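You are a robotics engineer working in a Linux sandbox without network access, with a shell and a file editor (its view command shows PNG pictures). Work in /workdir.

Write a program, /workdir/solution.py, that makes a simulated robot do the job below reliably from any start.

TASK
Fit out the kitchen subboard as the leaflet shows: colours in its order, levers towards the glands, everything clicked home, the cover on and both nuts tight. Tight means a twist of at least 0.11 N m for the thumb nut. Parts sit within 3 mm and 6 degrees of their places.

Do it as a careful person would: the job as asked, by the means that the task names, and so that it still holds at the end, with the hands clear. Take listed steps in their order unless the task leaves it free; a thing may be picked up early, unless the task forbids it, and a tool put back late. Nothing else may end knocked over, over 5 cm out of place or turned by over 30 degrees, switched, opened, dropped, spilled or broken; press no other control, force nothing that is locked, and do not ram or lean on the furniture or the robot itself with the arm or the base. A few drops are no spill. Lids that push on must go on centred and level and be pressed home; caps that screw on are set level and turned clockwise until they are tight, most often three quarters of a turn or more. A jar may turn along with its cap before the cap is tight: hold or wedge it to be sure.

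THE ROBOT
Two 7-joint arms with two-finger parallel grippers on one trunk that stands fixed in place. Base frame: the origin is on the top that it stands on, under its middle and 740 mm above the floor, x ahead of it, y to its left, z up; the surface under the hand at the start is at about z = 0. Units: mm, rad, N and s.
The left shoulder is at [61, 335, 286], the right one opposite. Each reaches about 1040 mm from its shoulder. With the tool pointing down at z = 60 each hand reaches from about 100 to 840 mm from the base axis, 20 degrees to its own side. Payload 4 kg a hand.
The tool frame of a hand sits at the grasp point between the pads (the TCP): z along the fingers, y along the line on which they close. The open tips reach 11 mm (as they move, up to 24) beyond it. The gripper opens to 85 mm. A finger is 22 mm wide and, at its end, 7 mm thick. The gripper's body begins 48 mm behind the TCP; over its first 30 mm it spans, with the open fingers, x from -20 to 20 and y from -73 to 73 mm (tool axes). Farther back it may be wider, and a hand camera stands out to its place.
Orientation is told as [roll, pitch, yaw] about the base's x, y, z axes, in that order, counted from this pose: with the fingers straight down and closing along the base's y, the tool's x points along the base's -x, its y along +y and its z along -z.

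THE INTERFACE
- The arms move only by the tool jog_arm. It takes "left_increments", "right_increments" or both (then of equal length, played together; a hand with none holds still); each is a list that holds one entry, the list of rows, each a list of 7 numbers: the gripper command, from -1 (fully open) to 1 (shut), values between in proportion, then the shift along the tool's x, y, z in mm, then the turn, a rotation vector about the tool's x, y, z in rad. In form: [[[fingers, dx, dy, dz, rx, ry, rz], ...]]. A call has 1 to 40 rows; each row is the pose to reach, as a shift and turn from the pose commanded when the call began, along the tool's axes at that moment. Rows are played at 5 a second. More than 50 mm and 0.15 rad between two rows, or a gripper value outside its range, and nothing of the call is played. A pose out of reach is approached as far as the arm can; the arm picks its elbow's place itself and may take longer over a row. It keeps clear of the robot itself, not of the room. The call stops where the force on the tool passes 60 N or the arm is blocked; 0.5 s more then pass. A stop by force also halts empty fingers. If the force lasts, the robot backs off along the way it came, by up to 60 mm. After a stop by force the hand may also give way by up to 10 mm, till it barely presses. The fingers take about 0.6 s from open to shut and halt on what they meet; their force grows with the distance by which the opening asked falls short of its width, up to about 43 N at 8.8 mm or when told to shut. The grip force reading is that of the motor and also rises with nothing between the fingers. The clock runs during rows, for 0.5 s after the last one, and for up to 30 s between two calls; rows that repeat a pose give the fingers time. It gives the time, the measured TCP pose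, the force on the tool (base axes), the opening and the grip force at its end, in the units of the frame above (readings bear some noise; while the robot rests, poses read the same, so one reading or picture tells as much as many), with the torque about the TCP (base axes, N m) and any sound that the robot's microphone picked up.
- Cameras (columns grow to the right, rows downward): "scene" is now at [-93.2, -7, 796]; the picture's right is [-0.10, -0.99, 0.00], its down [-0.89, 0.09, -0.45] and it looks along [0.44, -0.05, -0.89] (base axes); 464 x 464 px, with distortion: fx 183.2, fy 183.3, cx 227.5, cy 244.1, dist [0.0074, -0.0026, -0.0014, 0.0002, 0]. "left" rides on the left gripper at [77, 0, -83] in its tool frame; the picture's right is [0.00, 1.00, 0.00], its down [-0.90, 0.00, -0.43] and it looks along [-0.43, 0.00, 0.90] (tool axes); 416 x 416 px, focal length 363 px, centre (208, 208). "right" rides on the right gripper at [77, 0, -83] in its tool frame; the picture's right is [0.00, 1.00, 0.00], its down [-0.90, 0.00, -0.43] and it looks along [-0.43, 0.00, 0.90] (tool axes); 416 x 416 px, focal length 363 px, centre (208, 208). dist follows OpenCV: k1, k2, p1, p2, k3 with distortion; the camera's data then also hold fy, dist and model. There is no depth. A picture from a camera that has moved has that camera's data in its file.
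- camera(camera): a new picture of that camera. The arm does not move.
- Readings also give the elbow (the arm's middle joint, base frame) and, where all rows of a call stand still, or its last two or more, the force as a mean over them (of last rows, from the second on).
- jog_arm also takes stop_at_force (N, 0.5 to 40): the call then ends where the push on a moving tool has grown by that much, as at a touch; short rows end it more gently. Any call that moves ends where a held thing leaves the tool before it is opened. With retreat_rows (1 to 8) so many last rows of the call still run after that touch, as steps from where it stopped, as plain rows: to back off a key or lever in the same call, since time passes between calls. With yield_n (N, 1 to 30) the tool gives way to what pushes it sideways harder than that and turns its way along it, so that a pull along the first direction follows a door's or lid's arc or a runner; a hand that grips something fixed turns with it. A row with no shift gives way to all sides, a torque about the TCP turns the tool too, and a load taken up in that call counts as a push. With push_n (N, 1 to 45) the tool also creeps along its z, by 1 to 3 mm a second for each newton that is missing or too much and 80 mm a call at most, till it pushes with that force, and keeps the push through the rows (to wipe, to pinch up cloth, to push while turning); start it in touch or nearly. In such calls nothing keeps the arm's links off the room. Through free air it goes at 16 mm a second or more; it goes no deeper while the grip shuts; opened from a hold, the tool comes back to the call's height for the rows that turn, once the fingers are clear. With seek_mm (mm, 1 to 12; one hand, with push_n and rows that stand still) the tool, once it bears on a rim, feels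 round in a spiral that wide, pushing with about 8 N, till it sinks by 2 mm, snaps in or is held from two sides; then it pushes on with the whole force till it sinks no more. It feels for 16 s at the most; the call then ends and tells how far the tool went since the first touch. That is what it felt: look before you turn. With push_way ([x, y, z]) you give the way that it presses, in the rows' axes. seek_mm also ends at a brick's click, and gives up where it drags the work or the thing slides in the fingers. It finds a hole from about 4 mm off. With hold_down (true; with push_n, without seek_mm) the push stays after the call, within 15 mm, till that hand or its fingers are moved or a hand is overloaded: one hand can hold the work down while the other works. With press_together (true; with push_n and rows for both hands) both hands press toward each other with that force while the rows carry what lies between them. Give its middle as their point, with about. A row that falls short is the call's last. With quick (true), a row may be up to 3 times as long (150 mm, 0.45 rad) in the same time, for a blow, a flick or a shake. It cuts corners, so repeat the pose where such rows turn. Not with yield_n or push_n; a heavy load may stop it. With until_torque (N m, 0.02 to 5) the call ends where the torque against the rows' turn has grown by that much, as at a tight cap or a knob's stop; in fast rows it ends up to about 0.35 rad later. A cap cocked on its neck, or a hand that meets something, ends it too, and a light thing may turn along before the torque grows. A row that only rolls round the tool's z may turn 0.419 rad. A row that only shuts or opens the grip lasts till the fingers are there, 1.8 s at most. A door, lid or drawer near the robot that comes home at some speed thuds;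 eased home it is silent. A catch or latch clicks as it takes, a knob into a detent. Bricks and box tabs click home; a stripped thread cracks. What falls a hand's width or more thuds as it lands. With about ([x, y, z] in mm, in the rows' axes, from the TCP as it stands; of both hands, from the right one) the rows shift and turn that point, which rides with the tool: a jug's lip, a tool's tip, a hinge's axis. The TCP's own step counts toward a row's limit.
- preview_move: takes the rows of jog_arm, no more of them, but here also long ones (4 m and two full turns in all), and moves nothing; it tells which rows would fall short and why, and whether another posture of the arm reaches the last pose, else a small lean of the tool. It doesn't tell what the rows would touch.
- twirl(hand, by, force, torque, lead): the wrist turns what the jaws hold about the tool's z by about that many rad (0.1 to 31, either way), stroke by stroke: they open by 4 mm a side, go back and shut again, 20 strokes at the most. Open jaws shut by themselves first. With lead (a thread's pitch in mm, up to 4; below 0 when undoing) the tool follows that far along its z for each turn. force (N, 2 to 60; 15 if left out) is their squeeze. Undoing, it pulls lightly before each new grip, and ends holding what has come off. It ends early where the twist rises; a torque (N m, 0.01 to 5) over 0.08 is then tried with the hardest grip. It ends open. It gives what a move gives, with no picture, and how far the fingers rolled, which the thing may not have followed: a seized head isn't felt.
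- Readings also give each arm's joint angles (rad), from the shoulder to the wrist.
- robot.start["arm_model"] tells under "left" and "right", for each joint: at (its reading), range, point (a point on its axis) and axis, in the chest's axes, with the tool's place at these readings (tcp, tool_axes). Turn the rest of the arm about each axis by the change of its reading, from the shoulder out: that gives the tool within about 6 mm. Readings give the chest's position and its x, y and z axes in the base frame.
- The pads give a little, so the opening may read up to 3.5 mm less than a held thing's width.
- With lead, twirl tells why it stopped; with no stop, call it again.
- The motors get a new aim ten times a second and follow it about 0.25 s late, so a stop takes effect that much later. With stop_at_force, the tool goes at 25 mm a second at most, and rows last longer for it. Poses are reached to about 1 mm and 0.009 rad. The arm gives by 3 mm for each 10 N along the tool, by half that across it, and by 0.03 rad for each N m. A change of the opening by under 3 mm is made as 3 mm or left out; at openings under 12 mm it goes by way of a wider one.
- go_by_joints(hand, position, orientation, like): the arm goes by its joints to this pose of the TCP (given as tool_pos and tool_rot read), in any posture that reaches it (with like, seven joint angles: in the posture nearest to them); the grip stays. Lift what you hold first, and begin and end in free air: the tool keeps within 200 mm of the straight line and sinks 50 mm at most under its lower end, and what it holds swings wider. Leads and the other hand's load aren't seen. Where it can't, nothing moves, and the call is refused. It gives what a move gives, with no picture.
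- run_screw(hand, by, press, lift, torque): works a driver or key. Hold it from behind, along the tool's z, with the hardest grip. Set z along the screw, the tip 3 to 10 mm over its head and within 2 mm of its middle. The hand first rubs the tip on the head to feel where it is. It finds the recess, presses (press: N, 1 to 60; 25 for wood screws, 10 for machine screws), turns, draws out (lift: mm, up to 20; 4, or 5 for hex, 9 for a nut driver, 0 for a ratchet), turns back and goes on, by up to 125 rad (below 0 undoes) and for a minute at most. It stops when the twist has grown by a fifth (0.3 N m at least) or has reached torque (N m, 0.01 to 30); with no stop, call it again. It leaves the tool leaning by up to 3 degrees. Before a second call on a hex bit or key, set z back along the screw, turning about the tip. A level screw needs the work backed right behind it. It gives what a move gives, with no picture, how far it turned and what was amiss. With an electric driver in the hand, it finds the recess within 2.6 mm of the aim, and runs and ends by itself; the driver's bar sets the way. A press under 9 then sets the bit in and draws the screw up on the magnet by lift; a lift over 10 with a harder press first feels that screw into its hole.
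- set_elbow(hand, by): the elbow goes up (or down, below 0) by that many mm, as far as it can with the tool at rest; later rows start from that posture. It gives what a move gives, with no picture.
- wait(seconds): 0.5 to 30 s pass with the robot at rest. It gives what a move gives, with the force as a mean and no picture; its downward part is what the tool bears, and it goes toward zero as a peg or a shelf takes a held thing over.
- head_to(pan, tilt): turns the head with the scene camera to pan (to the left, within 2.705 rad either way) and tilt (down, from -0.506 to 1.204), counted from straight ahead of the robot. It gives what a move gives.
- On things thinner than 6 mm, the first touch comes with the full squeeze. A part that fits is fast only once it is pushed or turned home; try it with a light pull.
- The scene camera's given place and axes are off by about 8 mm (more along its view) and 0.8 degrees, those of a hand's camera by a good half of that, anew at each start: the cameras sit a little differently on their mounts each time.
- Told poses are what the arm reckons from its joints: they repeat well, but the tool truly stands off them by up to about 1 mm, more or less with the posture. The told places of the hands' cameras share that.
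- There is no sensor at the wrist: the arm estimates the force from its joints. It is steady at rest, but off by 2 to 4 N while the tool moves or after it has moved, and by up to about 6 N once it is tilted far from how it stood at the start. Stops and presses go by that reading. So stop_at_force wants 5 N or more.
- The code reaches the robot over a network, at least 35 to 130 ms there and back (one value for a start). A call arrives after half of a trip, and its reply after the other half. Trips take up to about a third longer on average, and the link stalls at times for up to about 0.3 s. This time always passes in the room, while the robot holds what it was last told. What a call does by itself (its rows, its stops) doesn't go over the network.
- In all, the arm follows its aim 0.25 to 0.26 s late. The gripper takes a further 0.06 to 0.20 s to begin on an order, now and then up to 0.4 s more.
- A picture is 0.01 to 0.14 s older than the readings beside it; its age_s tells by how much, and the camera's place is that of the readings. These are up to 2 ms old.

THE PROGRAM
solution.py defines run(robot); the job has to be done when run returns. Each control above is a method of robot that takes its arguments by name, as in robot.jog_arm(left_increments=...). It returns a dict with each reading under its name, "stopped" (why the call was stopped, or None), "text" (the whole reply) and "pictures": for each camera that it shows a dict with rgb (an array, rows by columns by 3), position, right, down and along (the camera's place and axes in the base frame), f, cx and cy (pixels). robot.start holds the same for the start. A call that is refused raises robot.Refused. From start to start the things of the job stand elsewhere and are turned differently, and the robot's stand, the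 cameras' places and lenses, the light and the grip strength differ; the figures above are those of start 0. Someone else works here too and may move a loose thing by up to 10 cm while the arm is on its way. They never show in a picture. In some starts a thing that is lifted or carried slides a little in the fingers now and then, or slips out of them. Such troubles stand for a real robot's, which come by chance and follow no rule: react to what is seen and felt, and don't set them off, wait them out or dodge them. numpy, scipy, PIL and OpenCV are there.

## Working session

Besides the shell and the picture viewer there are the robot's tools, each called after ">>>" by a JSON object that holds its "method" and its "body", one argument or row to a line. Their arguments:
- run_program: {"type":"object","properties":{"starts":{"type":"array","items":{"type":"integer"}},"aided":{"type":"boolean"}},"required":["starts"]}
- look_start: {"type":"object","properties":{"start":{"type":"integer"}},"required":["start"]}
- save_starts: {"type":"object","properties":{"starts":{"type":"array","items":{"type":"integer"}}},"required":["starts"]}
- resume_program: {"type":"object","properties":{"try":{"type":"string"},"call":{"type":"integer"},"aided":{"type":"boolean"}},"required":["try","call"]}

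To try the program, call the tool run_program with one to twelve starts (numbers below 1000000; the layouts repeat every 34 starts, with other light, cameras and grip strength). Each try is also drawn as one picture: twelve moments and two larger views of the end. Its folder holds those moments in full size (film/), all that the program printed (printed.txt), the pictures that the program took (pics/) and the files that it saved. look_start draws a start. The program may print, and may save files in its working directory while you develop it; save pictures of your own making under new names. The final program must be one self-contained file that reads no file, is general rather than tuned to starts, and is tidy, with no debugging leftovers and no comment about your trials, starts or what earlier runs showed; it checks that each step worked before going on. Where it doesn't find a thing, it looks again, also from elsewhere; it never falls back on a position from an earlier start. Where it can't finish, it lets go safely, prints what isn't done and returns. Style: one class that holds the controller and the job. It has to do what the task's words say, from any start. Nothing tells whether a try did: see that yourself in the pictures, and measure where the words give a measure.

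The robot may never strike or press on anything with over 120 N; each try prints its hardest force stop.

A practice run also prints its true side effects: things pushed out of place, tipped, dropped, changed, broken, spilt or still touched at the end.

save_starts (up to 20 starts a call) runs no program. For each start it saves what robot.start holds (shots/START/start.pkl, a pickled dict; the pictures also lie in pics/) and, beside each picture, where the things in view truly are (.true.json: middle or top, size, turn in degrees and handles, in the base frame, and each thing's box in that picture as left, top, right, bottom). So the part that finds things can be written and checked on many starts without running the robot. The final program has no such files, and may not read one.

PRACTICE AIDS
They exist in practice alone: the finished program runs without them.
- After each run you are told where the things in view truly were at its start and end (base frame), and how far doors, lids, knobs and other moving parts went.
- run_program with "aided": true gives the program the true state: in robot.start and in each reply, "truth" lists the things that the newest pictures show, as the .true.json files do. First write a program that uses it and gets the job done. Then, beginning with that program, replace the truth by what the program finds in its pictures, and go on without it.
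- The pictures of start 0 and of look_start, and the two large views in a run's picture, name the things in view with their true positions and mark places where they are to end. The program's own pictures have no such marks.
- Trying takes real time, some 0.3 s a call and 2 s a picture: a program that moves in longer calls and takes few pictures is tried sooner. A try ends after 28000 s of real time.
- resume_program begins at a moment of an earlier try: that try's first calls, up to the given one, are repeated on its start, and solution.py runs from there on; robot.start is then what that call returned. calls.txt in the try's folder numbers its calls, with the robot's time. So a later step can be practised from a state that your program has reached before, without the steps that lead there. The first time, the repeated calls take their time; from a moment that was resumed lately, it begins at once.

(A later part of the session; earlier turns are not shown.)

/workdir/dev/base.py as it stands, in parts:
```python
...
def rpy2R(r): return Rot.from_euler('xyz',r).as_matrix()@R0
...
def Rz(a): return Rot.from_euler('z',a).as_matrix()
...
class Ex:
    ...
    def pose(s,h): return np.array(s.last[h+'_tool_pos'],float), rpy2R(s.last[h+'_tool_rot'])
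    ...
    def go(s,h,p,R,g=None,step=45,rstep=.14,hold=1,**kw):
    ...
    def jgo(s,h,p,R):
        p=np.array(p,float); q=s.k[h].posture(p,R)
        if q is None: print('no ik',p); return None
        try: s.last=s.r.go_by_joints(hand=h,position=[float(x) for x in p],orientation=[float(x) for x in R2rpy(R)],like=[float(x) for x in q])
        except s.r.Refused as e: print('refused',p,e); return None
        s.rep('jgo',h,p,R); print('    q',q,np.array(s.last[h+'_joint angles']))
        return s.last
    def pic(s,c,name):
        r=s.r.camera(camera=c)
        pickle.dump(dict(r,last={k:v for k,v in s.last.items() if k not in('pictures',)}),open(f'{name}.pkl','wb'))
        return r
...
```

View /tmp/a.png

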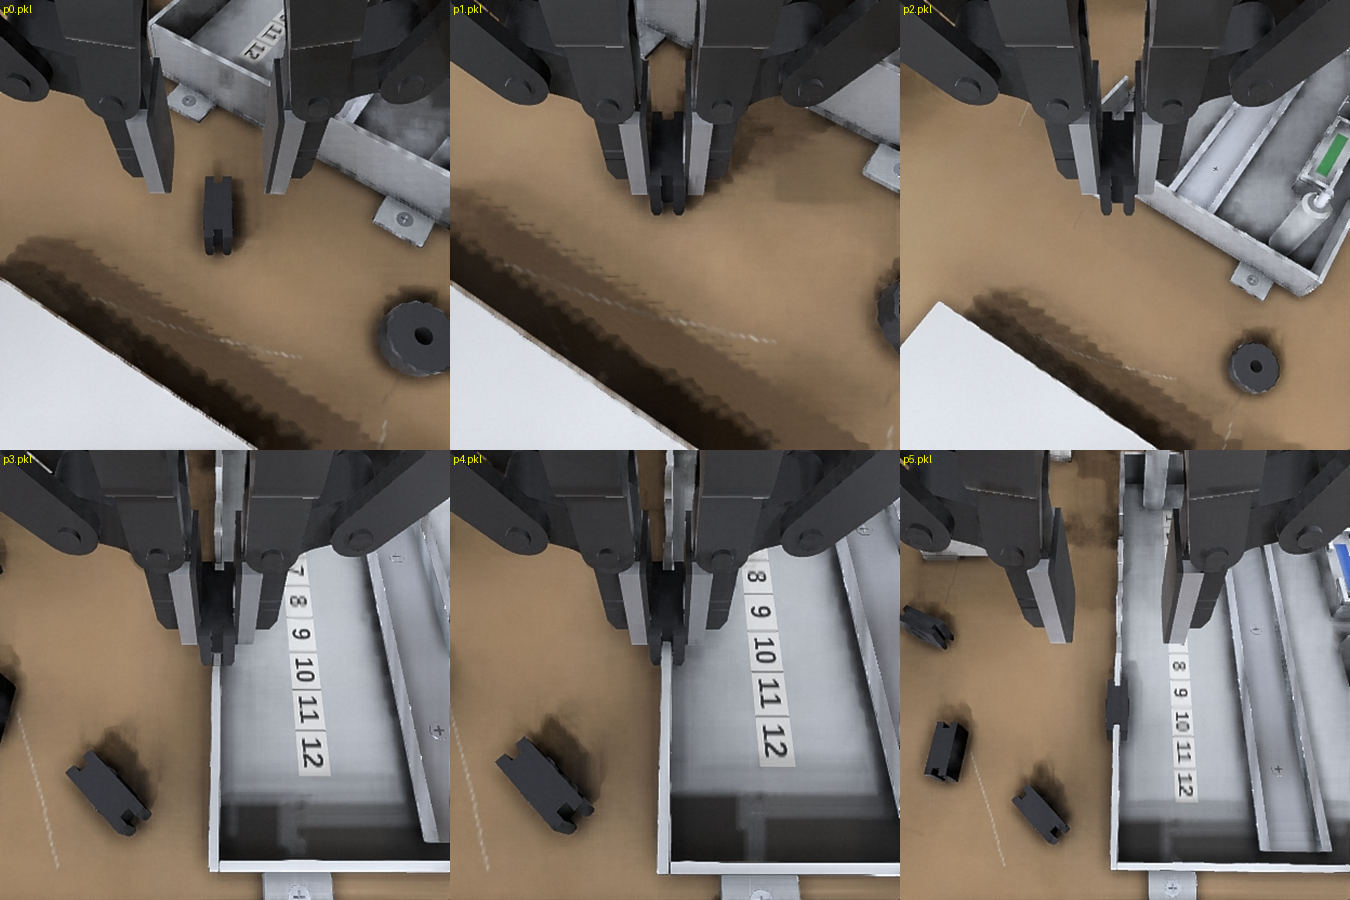

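```bash
cd /workdir; tail -3 runs/007_start0/calls.txt
cat > dev/e1.py <<'E'
def run(robot):
    e=Ex(robot); h='right'; e.g['right']=1-2*30/85; e.g['left']=-.4
    def T(r,h):
        e.last=r; print('   ',r['clock'],r[h+'_tool_pos'],r[h+'_tool_rot'],r[h+'_wrist_force'],r[h+'_ft_torque'],r[h+'_gripper_width'],r['stopped'] and r['stopped'][:60],{k:v for k,v in r.items() if k not in robot.start and 'mean' not in k and 'allow' not in k and k!='truth' and 'stopped' not in k})
    def J(h,rows,**kw): T(robot.jog_arm(**{h+'_increments':[[[float(x) for x in r] for r in rows]]},**kw),h)
    def TR(n): print([ (t['name'],t['centre'],t['yaw'],t['tilt']) for t in robot.camera(camera=h)['truth'] if n in t['name']])
    R=rpy2R([0,0,np.pi/2]); 
    e.go(h,[238.5,-163,41],R,step=15,hold=2)
    e.go(h,[238.5,-163,41],R,g=1,hold=3)
    for f in (8,12,16,20,25,30,35,40,45):
        J(h,[[1,0,0,0,0,0,0]]*5,push_n=f)
        if 'heard' in e.last: break
    J(h,[[1,0,0,-f*.45,0,0,0]]*3)
    J(h,[[1,0,0,-3,0,0,0]]*3)
    TR('gland')
    p,_=e.pose(h)
    e.go(h,p,R,g=1-2*30/85,hold=3)
    e.go(h,p+[0,0,150],R)
    # cover
    a=np.radians(4); c=np.array([398,-449,0]); rib=c+Rz(a)@[0,52.2,0]
    R=rpy2R([0,0,a]); e.jgo(h,rib+[0,0,200],R)
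    e.go(h,rib+[0,0,59],R,step=20)
    e.go(h,rib+[0,0,59],R,g=1,hold=4); e.pic(h,'p0')
    e.go(h,rib+[0,0,160],R,step=20,hold=3); e.pic(h,'p1'); TR('cover')
    R=rpy2R([0,0,np.pi/2]); t=np.array([326.8-52.2,-100,0])
    e.jgo(h,t+[0,0,170],R); TR('cover')
    e.go(h,t+[0,0,125],R,step=20,hold=2); e.pic(h,'p2'); TR('cover')
    J(h,[[1,0,0,k*2,0,0,0] for k in range(1,24)],stop_at_force=6); TR('cover')
    for f in (8,15,25,35):
        J(h,[[1,0,0,0,0,0,0]]*5,push_n=f); TR('cover')
    e.pic(h,'p3')
    J(h,[[1,0,0,-f*.45,0,0,0]]*3)
    p,_=e.pose(h)
    e.go(h,p,R,g=1-2*40/85,hold=3)
    e.go(h,p+[0,0,120],R); e.pic(h,'p4'); TR('cover')
    R=rpy2R([0,0,np.pi/2]); n=np.array([409.5,-298,0])
    e.jgo(h,n+[0,0,200],R)
    e.go(h,n+[0,0,90],R); e.pic(h,'p5'); TR('nut')
E
cat dev/base.py dev/e1.py > solution.py
```

```text
91 132.5 s jog_arm
92 132.6 s camera
93 132.7 s camera
```

>>> {"method": "resume_program", "body": {
  "try": "runs/007_start0",
  "call": 91,
  "aided": true
}}

```text
start 0: the program ran to its end; ended at 195 s after 48 calls; force stops 0; side effects: none; picture: runs/008_start0/film.png
truly, at the start (base frame, mm): cable gland middle [147.0, -184.0, 10.0], turned -92.0 degrees; board cover middle [398.0, -449.0, 23.0], turned 4.0 degrees; red main switch middle [375.0, 322.0, 38.0], turned -90.0 degrees; black safety module middle [243.0, 367.0, 18.0], turned 101.0 degrees; green breaker middle [347.0, 216.0, 38.0], turned -102.0 degrees; green breaker middle [163.0, 143.0, 38.0], turned -78.0 degrees; blue breaker middle [396.0, 87.0, 38.0], turned -99.0 degrees; blue breaker middle [178.0, 263.0, 38.0], turned -108.0 degrees; blue breaker middle [406.0, 136.0, 38.0], turned -80.0 degrees; orange breaker middle [139.0,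 -32.0, 38.0], turned -89.0 degrees; yellow breaker middle [275.0, 164.0, 38.0], turned -93.0 degrees; yellow breaker middle [156.0, 84.0, 38.0], turned -102.0 degrees; end bracket middle [629.0, 242.0, 5.0], turned 102.0 degrees; blue neutral bar middle [444.0, 383.0, 7.0], turned -169.0 degrees; green earth bar middle [523.0, 241.0, 7.0], turned 37.0 degrees; thumb nut middle [60.0, -101.0, 8.0], turned 38.0 degrees
truly, at the end (base frame, mm): cable gland middle [147.0, -184.0, 10.0], turned -92.0 degrees; board cover middle [327.0, -100.0, 53.0], turned 90.0 degrees; red main switch middle [327.0, -10.0, 45.0], turned -90.0 degrees; black safety module middle [243.0, 367.0, 18.0], turned 101.0 degrees; green breaker middle [347.0, 216.0, 38.0], turned -102.0 degrees; green breaker middle [163.0, 143.0, 38.0], turned -78.0 degrees; blue breaker middle [396.0, 87.0, 38.0], turned -99.0 degrees; blue breaker middle [178.0, 263.0, 38.0], turned -108.0 degrees; blue breaker middle [406.0, 136.0, 38.0], turned -80.0 degrees; orange breaker middle [139.0, -32.0, 38.0], turned -89.0 degrees; yellow breaker middle [275.0, 164.0, 38.0], turned -93.0 degrees; yellow breaker middle [156.0, 84.0, 38.0], turned -102.0 degrees; end bracket middle [629.0, 242.0, 5.0], turned 102.0 degrees; blue neutral bar middle [444.0, 383.0, 7.0], turned -169.0 degrees; green earth bar middle [523.0, 241.0, 7.0], turned 37.0 degrees; thumb nut middle [60.0, -101.0, 8.0], turned 38.0 degrees
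.2] 0.004 None t 160.7 F [-0.2, -0.2, -0.3] w 29.5 0.1 {}
    q [ 0.682  0.337  1.136  2.025 -0.365  1.001 -2.437] [ 0.665  0.335  1.119  2.021 -0.361  1.002 -2.442]
go right [ 394.4 -396.9   59. ] err [-1.6 -0.1 -0.5] 0.007 None t 163.1 F [1.9, 0.2, 0.3] w 29.5 0.1 {}
go right [ 394.4 -396.9   59. ] err [0.7 0.1 0. ] 0.007 None t 164.7 F [1.3, 0.6, -2.1] w 12.1 42.7 {}
go right [ 394.4 -396.9  160. ] err [-0.5  0.1  0. ] 0.008 None t 167.2 F [1.3, 0.1, -2.9] w 12.1 42.7 {}
[('board cover', [398.0, -449.0, 124.0], 4.0, 0)]
jgo right [ 274.6 -100.   170. ] err [-0.1  0.1 -0.7] 0.003 None t 171.7 F [1.3, 1.4, -2.7] w 12.1 43.2 {}
    q [ 0.578  0.226 -0.282  2.118  0.086  0.808 -2.483] [ 0.583  0.225 -0.278  2.121  0.087  0.805 -2.487]
[('board cover', [327.0, -101.0, 134.0], 90.0, 0)]
go right [ 274.6 -100.   125. ] err [-0.1 -0.2  0.6] 0.004 None t 173.4 F [0.7, -0.1, -1.2] w 12.1 42.2 {}
[('board cover', [327.0, -101.0, 90.0], 90.0, 0)]
    178.5 [274.1, -100.5, 89.2] [0.002, 0.002, 1.569] [1.0, -1.6, -3.0] [0.19, 0.32, -0.21] 12.1 stopped in row 21 (right hand): the force on the tool change {}
[('board cover', [327.0, -101.0, 53.0], 90.0, 0)]
    180.2 [274.4, -100.0, 88.9] [0.0, 0.002, 1.569] [0.5, 1.3, 5.4] [-0.76, 0.19, -0.13] 12.1 None {}
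[('board cover', [327.0, -101.0, 53.0], 90.0, 0)]
    182.0 [274.5, -99.9, 88.6] [-0.002, 0.0, 1.569] [-0.9, -1.4, 14.0] [-0.64, 0.19, -0.22] 12.1 None {}
[('board cover', [327.0, -100.0, 53.0], 90.0, 0)]
    183.7 [274.5, -99.9, 88.5] [-0.002, 0.0, 1.569] [-2.3, -4.1, 22.5] [0.27, 0.35, -0.01] 12.1 None {}
[('board cover', [327.0, -100.0, 53.0], 90.0, 0)]
    185.4 [274.5, -99.9, 88.3] [-0.003, 0.0, 1.569] [-3.9, -4.7, 33.3] [-0.54, 0.23, -0.22] 12.1 None {}
[('board cover', [327.0, -100.0, 53.0], 90.0, 0)]
    186.9 [274.5, -99.8, 90.6] [0.003, 0.0, 1.569] [0.8, 0.4, -3.4] [-0.05, 0.32, 0.06] 12.1 None {}
go right [274.5 -99.8  90.6] err [-0.2 -0.9  0.6] 0.005 None t 188.3 F [1.3, 0.6, -0.1] w 40.3 0.1 {}
go right [274.5 -99.8 210.6] err [ 0.   0.6 -0.2] 0.007 None t 189.7 F [1.4, 0.8, -0.5] w 40.3 0.1 {}
[('board cover', [327.0, -100.0, 53.0], 90.0, 0)]
jgo right [ 409.5 -298.   200. ] err [-0.1 -0.2  0.5] 0.002 None t 193.0 F [0.0, 0.1, -1.9] w 40.3 0.1 {}
    q [ 0.038  0.235 -0.06   1.968  0.017  0.939 -1.677] [ 0.038  0.236 -0.059  1.967  0.017  0.941 -1.679]
go right [ 409.5 -298.    90. ] err [-0.1 -0.1 -0.9] 0.003 None t 194.4 F [-0.4, 0.2, -1.4] w 40.3 0.1 {}
[('thumb nut', [60.0, -101.0, 8.0], 38.0, 0)]
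```

```bash
cd /workdir; head -40 runs/008_start0/printed.txt; cat runs/008_start0/calls.txt | tail -30; ls runs/008_start0 dev
```

```text
go right [ 238.5 -163.    41. ] err [-0.5  0.5 -0.6] 0.003 None t 134.9 F [0.1, 0.4, 0.7] w 29.5 0.0 {}
go right [ 238.5 -163.    41. ] err [-0.3 -0.2 -0.3] 0.005 None t 136.3 F [-2.5, 1.1, 0.3] w 11.2 43.4 {}
    137.9 [238.3, -163.1, 40.2] [0.002, -0.002, 1.573] [-3.7, 1.5, 8.9] [-0.04, 0.09, -0.04] 11.2 None {}
    139.5 [238.2, -163.1, 40.2] [0.0, -0.002, 1.573] [-2.1, 0.5, 11.6] [-0.11, 0.03, -0.05] 11.2 None {}
    141.1 [238.3, -163.1, 40.2] [0.002, -0.002, 1.573] [-4.2, 1.1, 15.0] [-0.1, 0.1, -0.07] 11.2 None {}
    142.7 [238.2, -163.1, 40.2] [-0.002, -0.002, 1.572] [-2.4, 0.1, 17.7] [-0.13, 0.05, -0.04] 11.2 None {}
    144.3 [238.2, -163.1, 40.2] [-0.002, -0.002, 1.572] [-2.7, -0.5, 23.7] [-0.15, 0.07, -0.05] 10.8 None {}
    145.9 [238.3, -163.0, 40.2] [0.0, -0.002, 1.572] [-5.3, 0.1, 30.0] [-0.15, 0.16, -0.07] 10.8 None {}
    147.6 [238.2, -163.0, 40.2] [-0.002, -0.002, 1.572] [-3.5, -1.0, 32.6] [-0.15, 0.12, -0.07] 10.8 None {}
    149.2 [238.2, -163.0, 40.2] [-0.004, -0.002, 1.572] [-4.1, -1.5, 41.6] [-0.15, 0.15, -0.06] 10.8 None {}
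    150.8 [238.2, -162.9, 40.2] [-0.004, -0.002, 1.572] [-4.3, -1.5, 44.4] [-0.17, 0.16, -0.07] 10.8 None {}
    152.0 [238.6, -163.4, 44.4] [0.002, -0.005, 1.572] [-0.7, -0.1, -3.8] [0.1, 0.27, -0.05] 10.8 None {}
    153.2 [238.1, -163.2, 47.7] [0.0, -0.004, 1.572] [0.5, -0.4, -1.3] [0.07, 0.09, -0.13] 10.8 None {}
[('cable gland', [201.0, -216.0, 10.0], 137.0, 0), ('cable gland', [239.0, -163.0, 27.0], 90.0, 1), ('cable gland', [147.0, -184.0, 10.0], -92.0, 0)]
go right [ 238.1 -163.2   47.7] err [0. 0. 0.] 0.004 None t 154.7 F [0.9, -0.3, -0.9] w 29.5 0.1 {}
go right [ 238.1 -163.2  197.7] err [-0.2  0.8  0.5] 0.006 None t 156.3 F [0.4, -1.5, -1.4] w 29.5 0.0 {}
jgo right [ 394.4 -396.9  200. ] err [ 0.6 -0.8  0.2] 0.004 None t 160.7 F [-0.2, -0.2, -0.3] w 29.5 0.1 {}
    q [ 0.682  0.337  1.136  2.025 -0.365  1.001 -2.437] [ 0.665  0.335  1.119  2.021 -0.361  1.002 -2.442]
go right [ 394.4 -396.9   59. ] err [-1.6 -0.1 -0.5] 0.007 None t 163.1 F [1.9, 0.2, 0.3] w 29.5 0.1 {}
go right [ 394.4 -396.9   59. ] err [0.7 0.1 0. ] 0.007 None t 164.7 F [1.3, 0.6, -2.1] w 12.1 42.7 {}
go right [ 394.4 -396.9  160. ] err [-0.5  0.1  0. ] 0.008 None t 167.2 F [1.3, 0.1, -2.9] w 12.1 42.7 {}
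[('board cover', [398.0, -449.0, 124.0], 4.0, 0)]
jgo right [ 274.6 -100.   170. ] err [-0.1  0.1 -0.7] 0.003 None t 171.7 F [1.3, 1.4, -2.7] w 12.1 43.2 {}
    q [ 0.578  0.226 -0.282  2.118  0.086  0.808 -2.483] [ 0.583  0.225 -0.278  2.121  0.087  0.805 -2.487]
[('board cover', [327.0, -101.0, 134.0], 90.0, 0)]
go right [ 274.6 -100.   125. ] err [-0.1 -0.2  0.6] 0.004 None t 173.4 F [0.7, -0.1, -1.2] w 12.1 42.2 {}
[('board cover', [327.0, -101.0, 90.0], 90.0, 0)]
    178.5 [274.1, -100.5, 89.2] [0.002, 0.002, 1.569] [1.0, -1.6, -3.0] [0.19, 0.32, -0.21] 12.1 stopped in row 21 (right hand): the force on the tool change {}
[('board cover', [327.0, -101.0, 53.0], 90.0, 0)]
    180.2 [274.4, -100.0, 88.9] [0.0, 0.002, 1.569] [0.5, 1.3, 5.4] [-0.76, 0.19, -0.13] 12.1 None {}
[('board cover', [327.0, -101.0, 53.0], 90.0, 0)]
    182.0 [274.5, -99.9, 88.6] [-0.002, 0.0, 1.569] [-0.9, -1.4, 14.0] [-0.64, 0.19, -0.22] 12.1 None {}
[('board cover', [327.0, -100.0, 53.0], 90.0, 0)]
    183.7 [274.5, -99.9, 88.5] [-0.002, 0.0, 1.569] [-2.3, -4.1, 22.5] [0.27, 0.35, -0.01] 12.1 None {}
[('board cover', [327.0, -100.0, 53.0], 90.0, 0)]
    185.4 [274.5, -99.9, 88.3] [-0.003, 0.0, 1.569] [-3.9, -4.7, 33.3] [-0.54, 0.23, -0.22] 12.1 None {}
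[('board cover', [327.0, -100.0, 53.0], 90.0, 0)]
    186.9 [274.5, -99.8, 90.6] [0.003, 0.0, 1.569] [0.8, 0.4, -3.4] [-0.05, 0.32, 0.06] 12.1 None {}
go right [274.5 -99.8  90.6] err [-0.2 -0.9  0.6] 0.005 None t 188.3 F [1.3, 0.6, -0.1] w 40.3 0.1 {}
go right [274.5 -99.8 210.6] err [ 0.   0.6 -0.2] 0.007 None t 189.7 F [1.4, 0.8, -0.5] w 40.3 0.1 {}
110 164.7 s jog_arm
111 164.8 s camera
112 167.2 s jog_arm
113 167.3 s camera
114 167.4 s camera
115 171.7 s go_by_joints
116 171.8 s camera
117 173.4 s jog_arm
118 173.5 s camera
119 173.7 s camera
120 178.5 s jog_arm
121 178.6 s camera
122 180.2 s jog_arm
123 180.3 s camera
124 182.0 s jog_arm
125 182.1 s camera
126 183.7 s jog_arm
127 183.8 s camera
128 185.4 s jog_arm
129 185.6 s camera
130 185.7 s camera
131 186.9 s jog_arm
132 188.3 s jog_arm
133 189.7 s jog_arm
134 189.8 s camera
135 189.9 s camera
136 193.0 s go_by_joints
137 194.4 s jog_arm
138 194.5 s camera
139 194.6 s camera
dev:
ba.py
base.py
crop.py
e1.py
enc.pk
m_enc.py
m_parts.py
m_small.py
meas.py
mont.py
pfit.py

runs/008_start0:
calls.txt
film
film.png
p0.pkl
p1.pkl
p2.pkl
p3.pkl
p4.pkl
p5.pkl
pics
printed.txt
solution.py
```

```bash
cd /workdir; cat dev/base.py dev/e1.py dev/pfit.py dev/meas.py
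```

```text
import numpy as np, cv2, json, pickle
from scipy.spatial.transform import Rotation as Rot
np.set_printoptions(precision=3,suppress=True,linewidth=200)
R0=np.diag([-1.,1.,-1.])
def rpy2R(r): return Rot.from_euler('xyz',r).as_matrix()@R0
def R2rpy(R): return Rot.from_matrix(R@R0).as_euler('xyz')
def Rz(a): return Rot.from_euler('z',a).as_matrix()
def Ry(a): return Rot.from_euler('y',a).as_matrix()
def Rx(a): return Rot.from_euler('x',a).as_matrix()
def rv(w): return cv2.Rodrigues(np.asarray(w,float))[0]
def lg(R): return Rot.from_matrix(R).as_rotvec()
CAMP=np.array([77.,0,-83]); CAMR=np.array([[0,1,0],[-.9028,0,-.43],[-.43,0,.9028]]).T
def lookat(target,dist,az,off):
    """tool pose so that the camera looks at target; az: heading of view, off: angle from vertical"""
    R=Rz(az)@Ry(0.4445-off)@R0
    al=R@CAMR[:,2]
    return np.array(target,float)-dist*al-R@CAMP,R
class Kin:
    def __init__(s,start,h):
        m=start['arm_model'][h]; C=np.array(start['chest axes']).T; c=np.array(start['chest position'])
        s.q0=np.array(m['at']); s.lim=np.array(m['range']); s.P=np.array(m['point'])@C.T+c; s.A=np.array(m['axis'])@C.T
        s.A/=np.linalg.norm(s.A,axis=1)[:,None]
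        s.t=C@np.array(m['tcp'])+c; s.R=Rot.from_matrix(C@np.array(m['tool_axes']).T).as_matrix()
    def fk(s,q):
        R=np.eye(3);t=np.zeros(3);P=[];A=[]
        for i in range(7):
            P.append(R@s.P[i]+t);A.append(R@s.A[i])
            Ri=rv(s.A[i]*(q[i]-s.q0[i])); t=t+R@(s.P[i]-Ri@s.P[i]); R=R@Ri
        return R@s.t+t,R@s.R,np.array(P),np.array(A)
    def ik(s,p,R,q,n=80):
        q=np.array(q,float); lo,hi=s.lim[:,0]+.15,s.lim[:,1]-.15
        for _ in range(n):
            t,Rt,P,A=s.fk(q)
            e=np.r_[(p-t)/300,cv2.Rodrigues(R@Rt.T)[0].ravel()]
            if np.abs(e).max()<1e-3: return q
            J=np.vstack([np.cross(A,t-P).T/300,A.T])
            d=J.T@np.linalg.solve(J@J.T+1e-3*np.eye(6),e)
            d*=min(1,.4/np.abs(d).max()); q=np.clip(q+d,lo,hi)
        return None
    def posture(s,p,R):
        best=None
        b=s.P[0]; az=np.arctan2(p[1]-b[1],p[0]-b[0]); sg=s.A[0][2]
        for q7 in (-2,0,2):
          for q3 in (0,-.6,.6):
            q=s.ik(p,R,[np.clip(sg*az,-2.8,2.8),.4,q3,1.6,0,1.1,q7])
            if q is None: continue
            m=np.minimum(q-s.lim[:,0],s.lim[:,1]-q)
            c=np.sum(np.maximum(0,.6-m)**2)*5-s.fk(q)[2][3][2]/300
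            if best is None or c<best[0]: best=(c,q)
        return None if best is None else best[1]
class Ex:
    def __init__(s,robot):
        s.r=robot; s.last=robot.start; s.n=0
        s.g={h:(-1 if robot.start[h+'_gripper_width']>80 else 1) for h in('left','right')}
        st=robot.start
        if 'arm_model' not in st: st=pickle.load(open('/workdir/shots/0/start.pkl','rb'))
        s.k={h:Kin(st,h) for h in s.g}
    def pose(s,h): return np.array(s.last[h+'_tool_pos'],float), rpy2R(s.last[h+'_tool_rot'])
    def rep(s,w,h,p,R):
        p1,R1=s.pose(h)
        print(w,h,np.round(p,1),'err',np.round(p1-p,1),round(float(np.linalg.norm(lg(R1.T@R))),3),s.last['stopped'],'t',s.last['clock'],'F',s.last[h+'_wrist_force'],'w',s.last[h+'_gripper_width'],s.last[h+'_grip_force'],{k:v for k,v in s.last.items() if 'sound' in k or 'hear' in k})
    def go(s,h,p,R,g=None,step=45,rstep=.14,hold=1,**kw):
        if g is not None: s.g[h]=g
        p0,Ra=s.pose(h); p=np.array(p,float)
        d=Ra.T@(p-p0); w=lg(Ra.T@R)
        n=max(1,int(np.ceil(max(np.linalg.norm(d)/step,np.linalg.norm(w)/rstep))))
        rows=[[s.g[h],*(d*k/n),*(w*k/n)] for k in range(1,n+1)]
        rows=[[float(x) for x in r] for r in rows+rows[-1:]*hold]
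        s.last=s.r.jog_arm(**{h+'_increments':[rows]},**kw)
        s.rep('go',h,p,R)
        return s.last
    def jgo(s,h,p,R):
        p=np.array(p,float); q=s.k[h].posture(p,R)
        if q is None: print('no ik',p); return None
        try: s.last=s.r.go_by_joints(hand=h,position=[float(x) for x in p],orientation=[float(x) for x in R2rpy(R)],like=[float(x) for x in q])
        except s.r.Refused as e: print('refused',p,e); return None
        s.rep('jgo',h,p,R); print('    q',q,np.array(s.last[h+'_joint angles']))
        return s.last
    def pic(s,c,name):
        r=s.r.camera(camera=c)
        pickle.dump(dict(r,last={k:v for k,v in s.last.items() if k not in('pictures',)}),open(f'{name}.pkl','wb'))
        return r
    def view(s,h,name,target,dist,az,off,safe=230):
        p,R=lookat(target,dist,np.radians(az),np.radians(off))
        p0,Ra=s.pose(h)
        if p0[2]<safe-5: s.go(h,[p0[0],p0[1],safe],Ra)
        if s.jgo(h,[p[0],p[1],max(p[2],safe)],R) is None: return
        s.go(h,p,R,hold=2)
        s.pic(h,name)
def run(robot):
    e=Ex(robot); h='right'; e.g['right']=1-2*30/85; e.g['left']=-.4
    def T(r,h):
        e.last=r; print('   ',r['clock'],r[h+'_tool_pos'],r[h+'_tool_rot'],r[h+'_wrist_force'],r[h+'_ft_torque'],r[h+'_gripper_width'],r['stopped'] and r['stopped'][:60],{k:v for k,v in r.items() if k not in robot.start and 'mean' not in k and 'allow' not in k and k!='truth' and 'stopped' not in k})
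    def J(h,rows,**kw): T(robot.jog_arm(**{h+'_increments':[[[float(x) for x in r] for r in rows]]},**kw),h)
    def TR(n): print([ (t['name'],t['centre'],t['yaw'],t['tilt']) for t in robot.camera(camera=h)['truth'] if n in t['name']])
    R=rpy2R([0,0,np.pi/2]); 
    e.go(h,[238.5,-163,41],R,step=15,hold=2)
    e.go(h,[238.5,-163,41],R,g=1,hold=3)
    for f in (8,12,16,20,25,30,35,40,45):
        J(h,[[1,0,0,0,0,0,0]]*5,push_n=f)
        if 'heard' in e.last: break
    J(h,[[1,0,0,-f*.45,0,0,0]]*3)
    J(h,[[1,0,0,-3,0,0,0]]*3)
    TR('gland')
    p,_=e.pose(h)
    e.go(h,p,R,g=1-2*30/85,hold=3)
    e.go(h,p+[0,0,150],R)
    # cover
    a=np.radians(4); c=np.array([398,-449,0]); rib=c+Rz(a)@[0,52.2,0]
    R=rpy2R([0,0,a]); e.jgo(h,rib+[0,0,200],R)
    e.go(h,rib+[0,0,59],R,step=20)
    e.go(h,rib+[0,0,59],R,g=1,hold=4); e.pic(h,'p0')
    e.go(h,rib+[0,0,160],R,step=20,hold=3); e.pic(h,'p1'); TR('cover')
    R=rpy2R([0,0,np.pi/2]); t=np.array([326.8-52.2,-100,0])
    e.jgo(h,t+[0,0,170],R); TR('cover')
    e.go(h,t+[0,0,125],R,step=20,hold=2); e.pic(h,'p2'); TR('cover')
    J(h,[[1,0,0,k*2,0,0,0] for k in range(1,24)],stop_at_force=6); TR('cover')
    for f in (8,15,25,35):
        J(h,[[1,0,0,0,0,0,0]]*5,push_n=f); TR('cover')
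    e.pic(h,'p3')
    J(h,[[1,0,0,-f*.45,0,0,0]]*3)
    p,_=e.pose(h)
    e.go(h,p,R,g=1-2*40/85,hold=3)
    e.go(h,p+[0,0,120],R); e.pic(h,'p4'); TR('cover')
    R=rpy2R([0,0,np.pi/2]); n=np.array([409.5,-298,0])
    e.jgo(h,n+[0,0,200],R)
    e.go(h,n+[0,0,90],R); e.pic(h,'p5'); TR('nut')
# parametric edge fitting (development only)
import sys;sys.path.insert(0,'/workdir/dev')
from meas import *
def ext(poly,z0,z1,mat,axis=2):
    poly=np.array(poly,float); n=len(poly)
    V=np.r_[np.c_[poly,np.full(n,z0)],np.c_[poly,np.full(n,z1)]]
    V=V[:,{2:[0,1,2],0:[2,0,1],1:[0,2,1]}[axis]]
    E=[(i,(i+1)%n) for i in range(n)]+[(n+i,n+(i+1)%n) for i in range(n)]+[(i,n+i) for i in range(n)]
    F=[(0,1,2),(n,n+1,n+2)]+[(i,(i+1)%n,n+i) for i in range(n)]
    N=np.array([np.cross(V[b]-V[a],V[c]-V[a]) for a,b,c in F]); N/=np.linalg.norm(N,axis=1)[:,None]
    c=(N*V[[f[0] for f in F]]).sum(1); s=np.sign(c-N@V.mean(0))
    return dict(V=V,E=np.array(E),N=N*s[:,None],c=c*s,mat=mat,round=n>8)
def box(x0,x1,y0,y1,z0,z1,mat='a'): return ext([(x0,y0),(x1,y0),(x1,y1),(x0,y1)],z0,z1,mat)
def cyl(x,y,r,z0,z1,mat='a',n=20): a=np.arange(n)*2*np.pi/n; return ext(np.c_[x+r*np.cos(a),y+r*np.sin(a)],z0,z1,mat)
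def cast(S,o,d):
    N=np.vstack([s['N'] for s in S]); c=np.concatenate([s['c'] for s in S]); st=np.cumsum([0]+[len(s['c']) for s in S])[:-1]
    den=d@N.T; den[abs(den)<1e-9]=1e-9; t=(c-N@o)/den
    ti=np.where(den<0,t,-1e9); a=np.maximum.reduceat(ti,st,axis=1); b=np.minimum.reduceat(np.where(den>0,t,1e9),st,axis=1)
    a=np.where((a<b)&(a>0),a,1e6); k=a.argmin(1); dep=a.min(1)
    pl=np.abs(ti-dep[:,None]).argmin(1)
    return dep,np.where(dep<1e5,k,-1),N[pl]
def edges(S): return np.vstack([s['V'][s['E'][:,0]] for s in S]),np.vstack([s['V'][s['E'][:,1]] for s in S]),np.concatenate([np.full(len(s['E']),i) for i,s in enumerate(S)])
def proj(P,R,t): c=(P-t)@R; return c[:,:2]/c[:,2:]*363+207.5,c[:,2]
def samples(S,R,t,sp=3):
    A,B,own=edges(S); n=np.maximum(1,(np.linalg.norm(B-A,axis=1)/sp).astype(int))
    e=np.repeat(np.arange(len(A)),n); f=np.concatenate([(np.arange(k)+.5)/k for k in n])
    P=A[e]+(B-A)[e]*f[:,None]; u,z=proj(P,R,t); u2,_=proj(P+.01*(B-A)[e]/np.linalg.norm((B-A)[e],axis=1)[:,None],R,t)
    d=u2-u; ln=np.linalg.norm(d,axis=1); d/=ln[:,None]+1e-12; nn=np.c_[-d[:,1],d[:,0]]
    ok=(u>5).all(1)&(u<410).all(1)&(z>20)&(ln*z/363/.01>.3)&~((u[:,1]>270)&((u[:,0]<110)|(u[:,0]>320)))
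    e,f,u,z,nn=e[ok],f[ok],u[ok],z[ok],nn[ok]
    r=[cast(S,t,np.c_[(u+s*.3*nn-207.5)/363,np.ones(len(u))]@R.T) for s in(-1,1)]
    mats=np.array([s['mat'] for s in S]+['-'])
    near=np.minimum(r[0][0],r[1][0])
    ok=(abs(near-z)<1.2)&((mats[r[0][1]]!=mats[r[1][1]])|((r[0][2]*r[1][2]).sum(1)<.8)|(abs(r[0][0]-r[1][0])>3))
    return e[ok],f[ok],u[ok],nn[ok]
def search(v,u,nn,R):
    if 'img' not in v:
        im=cv2.cvtColor(v['rgb'].astype('float32')/255,cv2.COLOR_RGB2Lab); im[...,1:]*=2; v['img']=im
    s=np.arange(-R-1,R+1.01,.25); tg=np.c_[nn[:,1],-nn[:,0]]; pr=0
    for k in(-1,0,1):
        q=(u[:,None]+s[None,:,None]*nn[:,None]+k*tg[:,None]).astype('float32')
        pr=pr+cv2.remap(v['img'],q[...,0],q[...,1],cv2.INTER_CUBIC)/3
    g=np.linalg.norm(pr[:,4:]-pr[:,:-4],axis=2); s=s[2:-2]
    pk=(g[:,1:-1]>=g[:,:-2])&(g[:,1:-1]>g[:,2:]); sc=np.where(pk,np.sqrt(g[:,1:-1])*np.exp(-.5*(s[1:-1]/R*1.5)**2),0)
    i=sc.argmax(1)+1; j=np.arange(len(u)); a,b,c=g[j,i-1],g[j,i],g[j,i+1]
    return s[i]+.25*.5*(a-c)/np.minimum(a-2*b+c,-1e-6),np.where(sc.max(1)>0,b,0)
def objR(P): return Rz(np.radians(P.get('yaw',0)))@Ry(np.radians(P.get('ry',0)))@Rx(np.radians(P.get('rx',0))),np.array([P.get('X',0),P.get('Y',0),P.get('Z',0)])
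def vcam(v,P,i):
    x=CAL[v['h']]+np.array([P.get(v['h'][0]+'c%d'%k,0) for k in range(6)])
    R=v['Rc']@rv(x[3:]/300); t=v['tc']+v['Rc']@x[:3]+np.array([P.get(v['h'][0]+'o%d'%k,0) for k in range(3)])+np.array([P.get('v%d_%d'%(i,k),0) for k in range(3)])
    Ro,to=objR(P); return Ro.T@R,Ro.T@(t-to)
def fit(model,P,free,V,radii=(4,3,2,2,1.5,1.5),sp=3,perview=True,ming=3):
    P=dict(P); free=list(free); pri={k:.3 for k in free}
    if perview:
        for i in range(len(V)):
            for k in range(3): P['v%d_%d'%(i,k)]=0; free.append('v%d_%d'%(i,k)); pri[free[-1]]=30
    for k in free: P.setdefault(k,0.)
    P0=dict(P)
    for R in radii:
        S=model(P); D=[]
        for i,v in enumerate(V):
            e,f,u,nn=samples(S,*vcam(v,P,i),sp)
            if len(e)==0: continue
            off,g=search(v,u,nn,R); k=g>ming
            D.append((i,e[k],f[k],(u[k]*nn[k]).sum(1)+off[k],nn[k],np.minimum(g[k],15)/15))
        def res(P):
            A,B,_=edges(model(P)); return np.concatenate([(proj(A[e]+(B-A)[e]*f[:,None],*vcam(V[i],P,i))[0]*nn).sum(1)-tg for i,e,f,tg,nn,w in D])
        w0=np.concatenate([d[5] for d in D]); r=res(P); J=np.array([(res(dict(P,**{k:P[k]+.01}))-r)/.01 for k in free]).T
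        dx=np.zeros(len(free)); pw=np.array([pri[k] for k in free]); x0=np.array([P[k]-P0[k] for k in free])
        for _ in range(6):
            w=w0/(1+((r+J@dx)/(R*.25))**2); H=J.T@(J*w[:,None])+np.diag(pw*.3); dx=-np.linalg.solve(H,J.T@(w*r)+pw*.3*(x0*(pw>1)))
        for k,d in zip(free,dx): P[k]+=d
    sd=np.sqrt(np.diag(np.linalg.inv(H)))*.5
    print('n',len(r),'med',np.median(abs(r+J@dx)).round(3),' '.join('%s=%.2f(%.2f)'%(k,P[k],s) for k,s in zip(free,sd) if k[0]!='v' or '_' not in k))
    if perview: print('view offsets sd',np.std([[P['v%d_%d'%(i,k)] for k in range(3)] for i in range(len(V))],axis=0))
    return P
def draw(model,P,V,idx,cols=2,S=900,c=208,f='/tmp/a.png',sp=1.5):
    out=[]
    for i in idx:
        v=V[i]; s=S/(2*c); e,ff,u,nn=samples(model(P),*vcam(v,P,i),sp)
        ce=np.array([208,208]) if c==208 else np.clip(u.mean(0).astype(int),c,416-c)
        im=cv2.resize((255*(v['rgb']/255.)**.75).astype('uint8')[ce[1]-c:ce[1]+c,ce[0]-c:ce[0]+c],(S,S),interpolation=cv2.INTER_CUBIC)
        for p in ((u+.5-(ce-c))*s-.5): cv2.circle(im,(int(p[0]*16),int(p[1]*16)),12,(255,0,0),-1,cv2.LINE_AA,4)
        out.append(im[::-1,::-1])
    while len(out)%cols: out.append(out[0]*0)
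    save(np.vstack([np.hstack(out[k:k+cols]) for k in range(0,len(out),cols)]),f)
import sys,glob;sys.path.insert(0,'/workdir/dev')
from ba import *
CAL={'left':np.array([4.593,-3.879,7.003,-0.147,0.806,0.034]),'right':np.array([-2.327,4.48,-4.316,-1.938,-0.434,-1.599])}
def L(run,name):
    v=loadv(f'/workdir/runs/{run}_start0/{name}.pkl'); x=CAL[v['h']]
    v['R']=v['Rc']@rv(x[3:]/300); v['t']=v['tc']+v['Rc']@x[:3]; return v
def ortho(v,o,ex,ey,xr,yr,s,grid=10,gam=.8):
    xs=np.arange(xr[0],xr[1],1/s); ys=np.arange(yr[1],yr[0],-1/s)
    P=np.array(o)+xs[None,:,None]*np.array(ex)+ys[:,None,None]*np.array(ey)
    c=(P-v['t'])@v['R']; u=(c[...,:2]/c[...,2:]*363+207.5).astype('float32')
    im=cv2.remap((255*(v['rgb']/255.)**gam).astype('uint8'),u[...,0],u[...,1],cv2.INTER_CUBIC)
    for x in np.arange(np.ceil(xr[0]/grid)*grid,xr[1],grid):
        px=int(round((x-xr[0])*s)); cv2.putText(im,'%d'%x,(px-8,10),0,.35,(255,0,0))
        for y in np.arange(np.ceil(yr[0]/grid)*grid,yr[1],grid):
            py=int(round((yr[1]-y)*s)); cv2.circle(im,(px,py),1,(255,0,0),-1); cv2.putText(im,'%d'%y,(0,py+3),0,.35,(255,0,0))
    return im
def save(im,f='/tmp/a.png'): cv2.imwrite(f,im[...,::-1])
```

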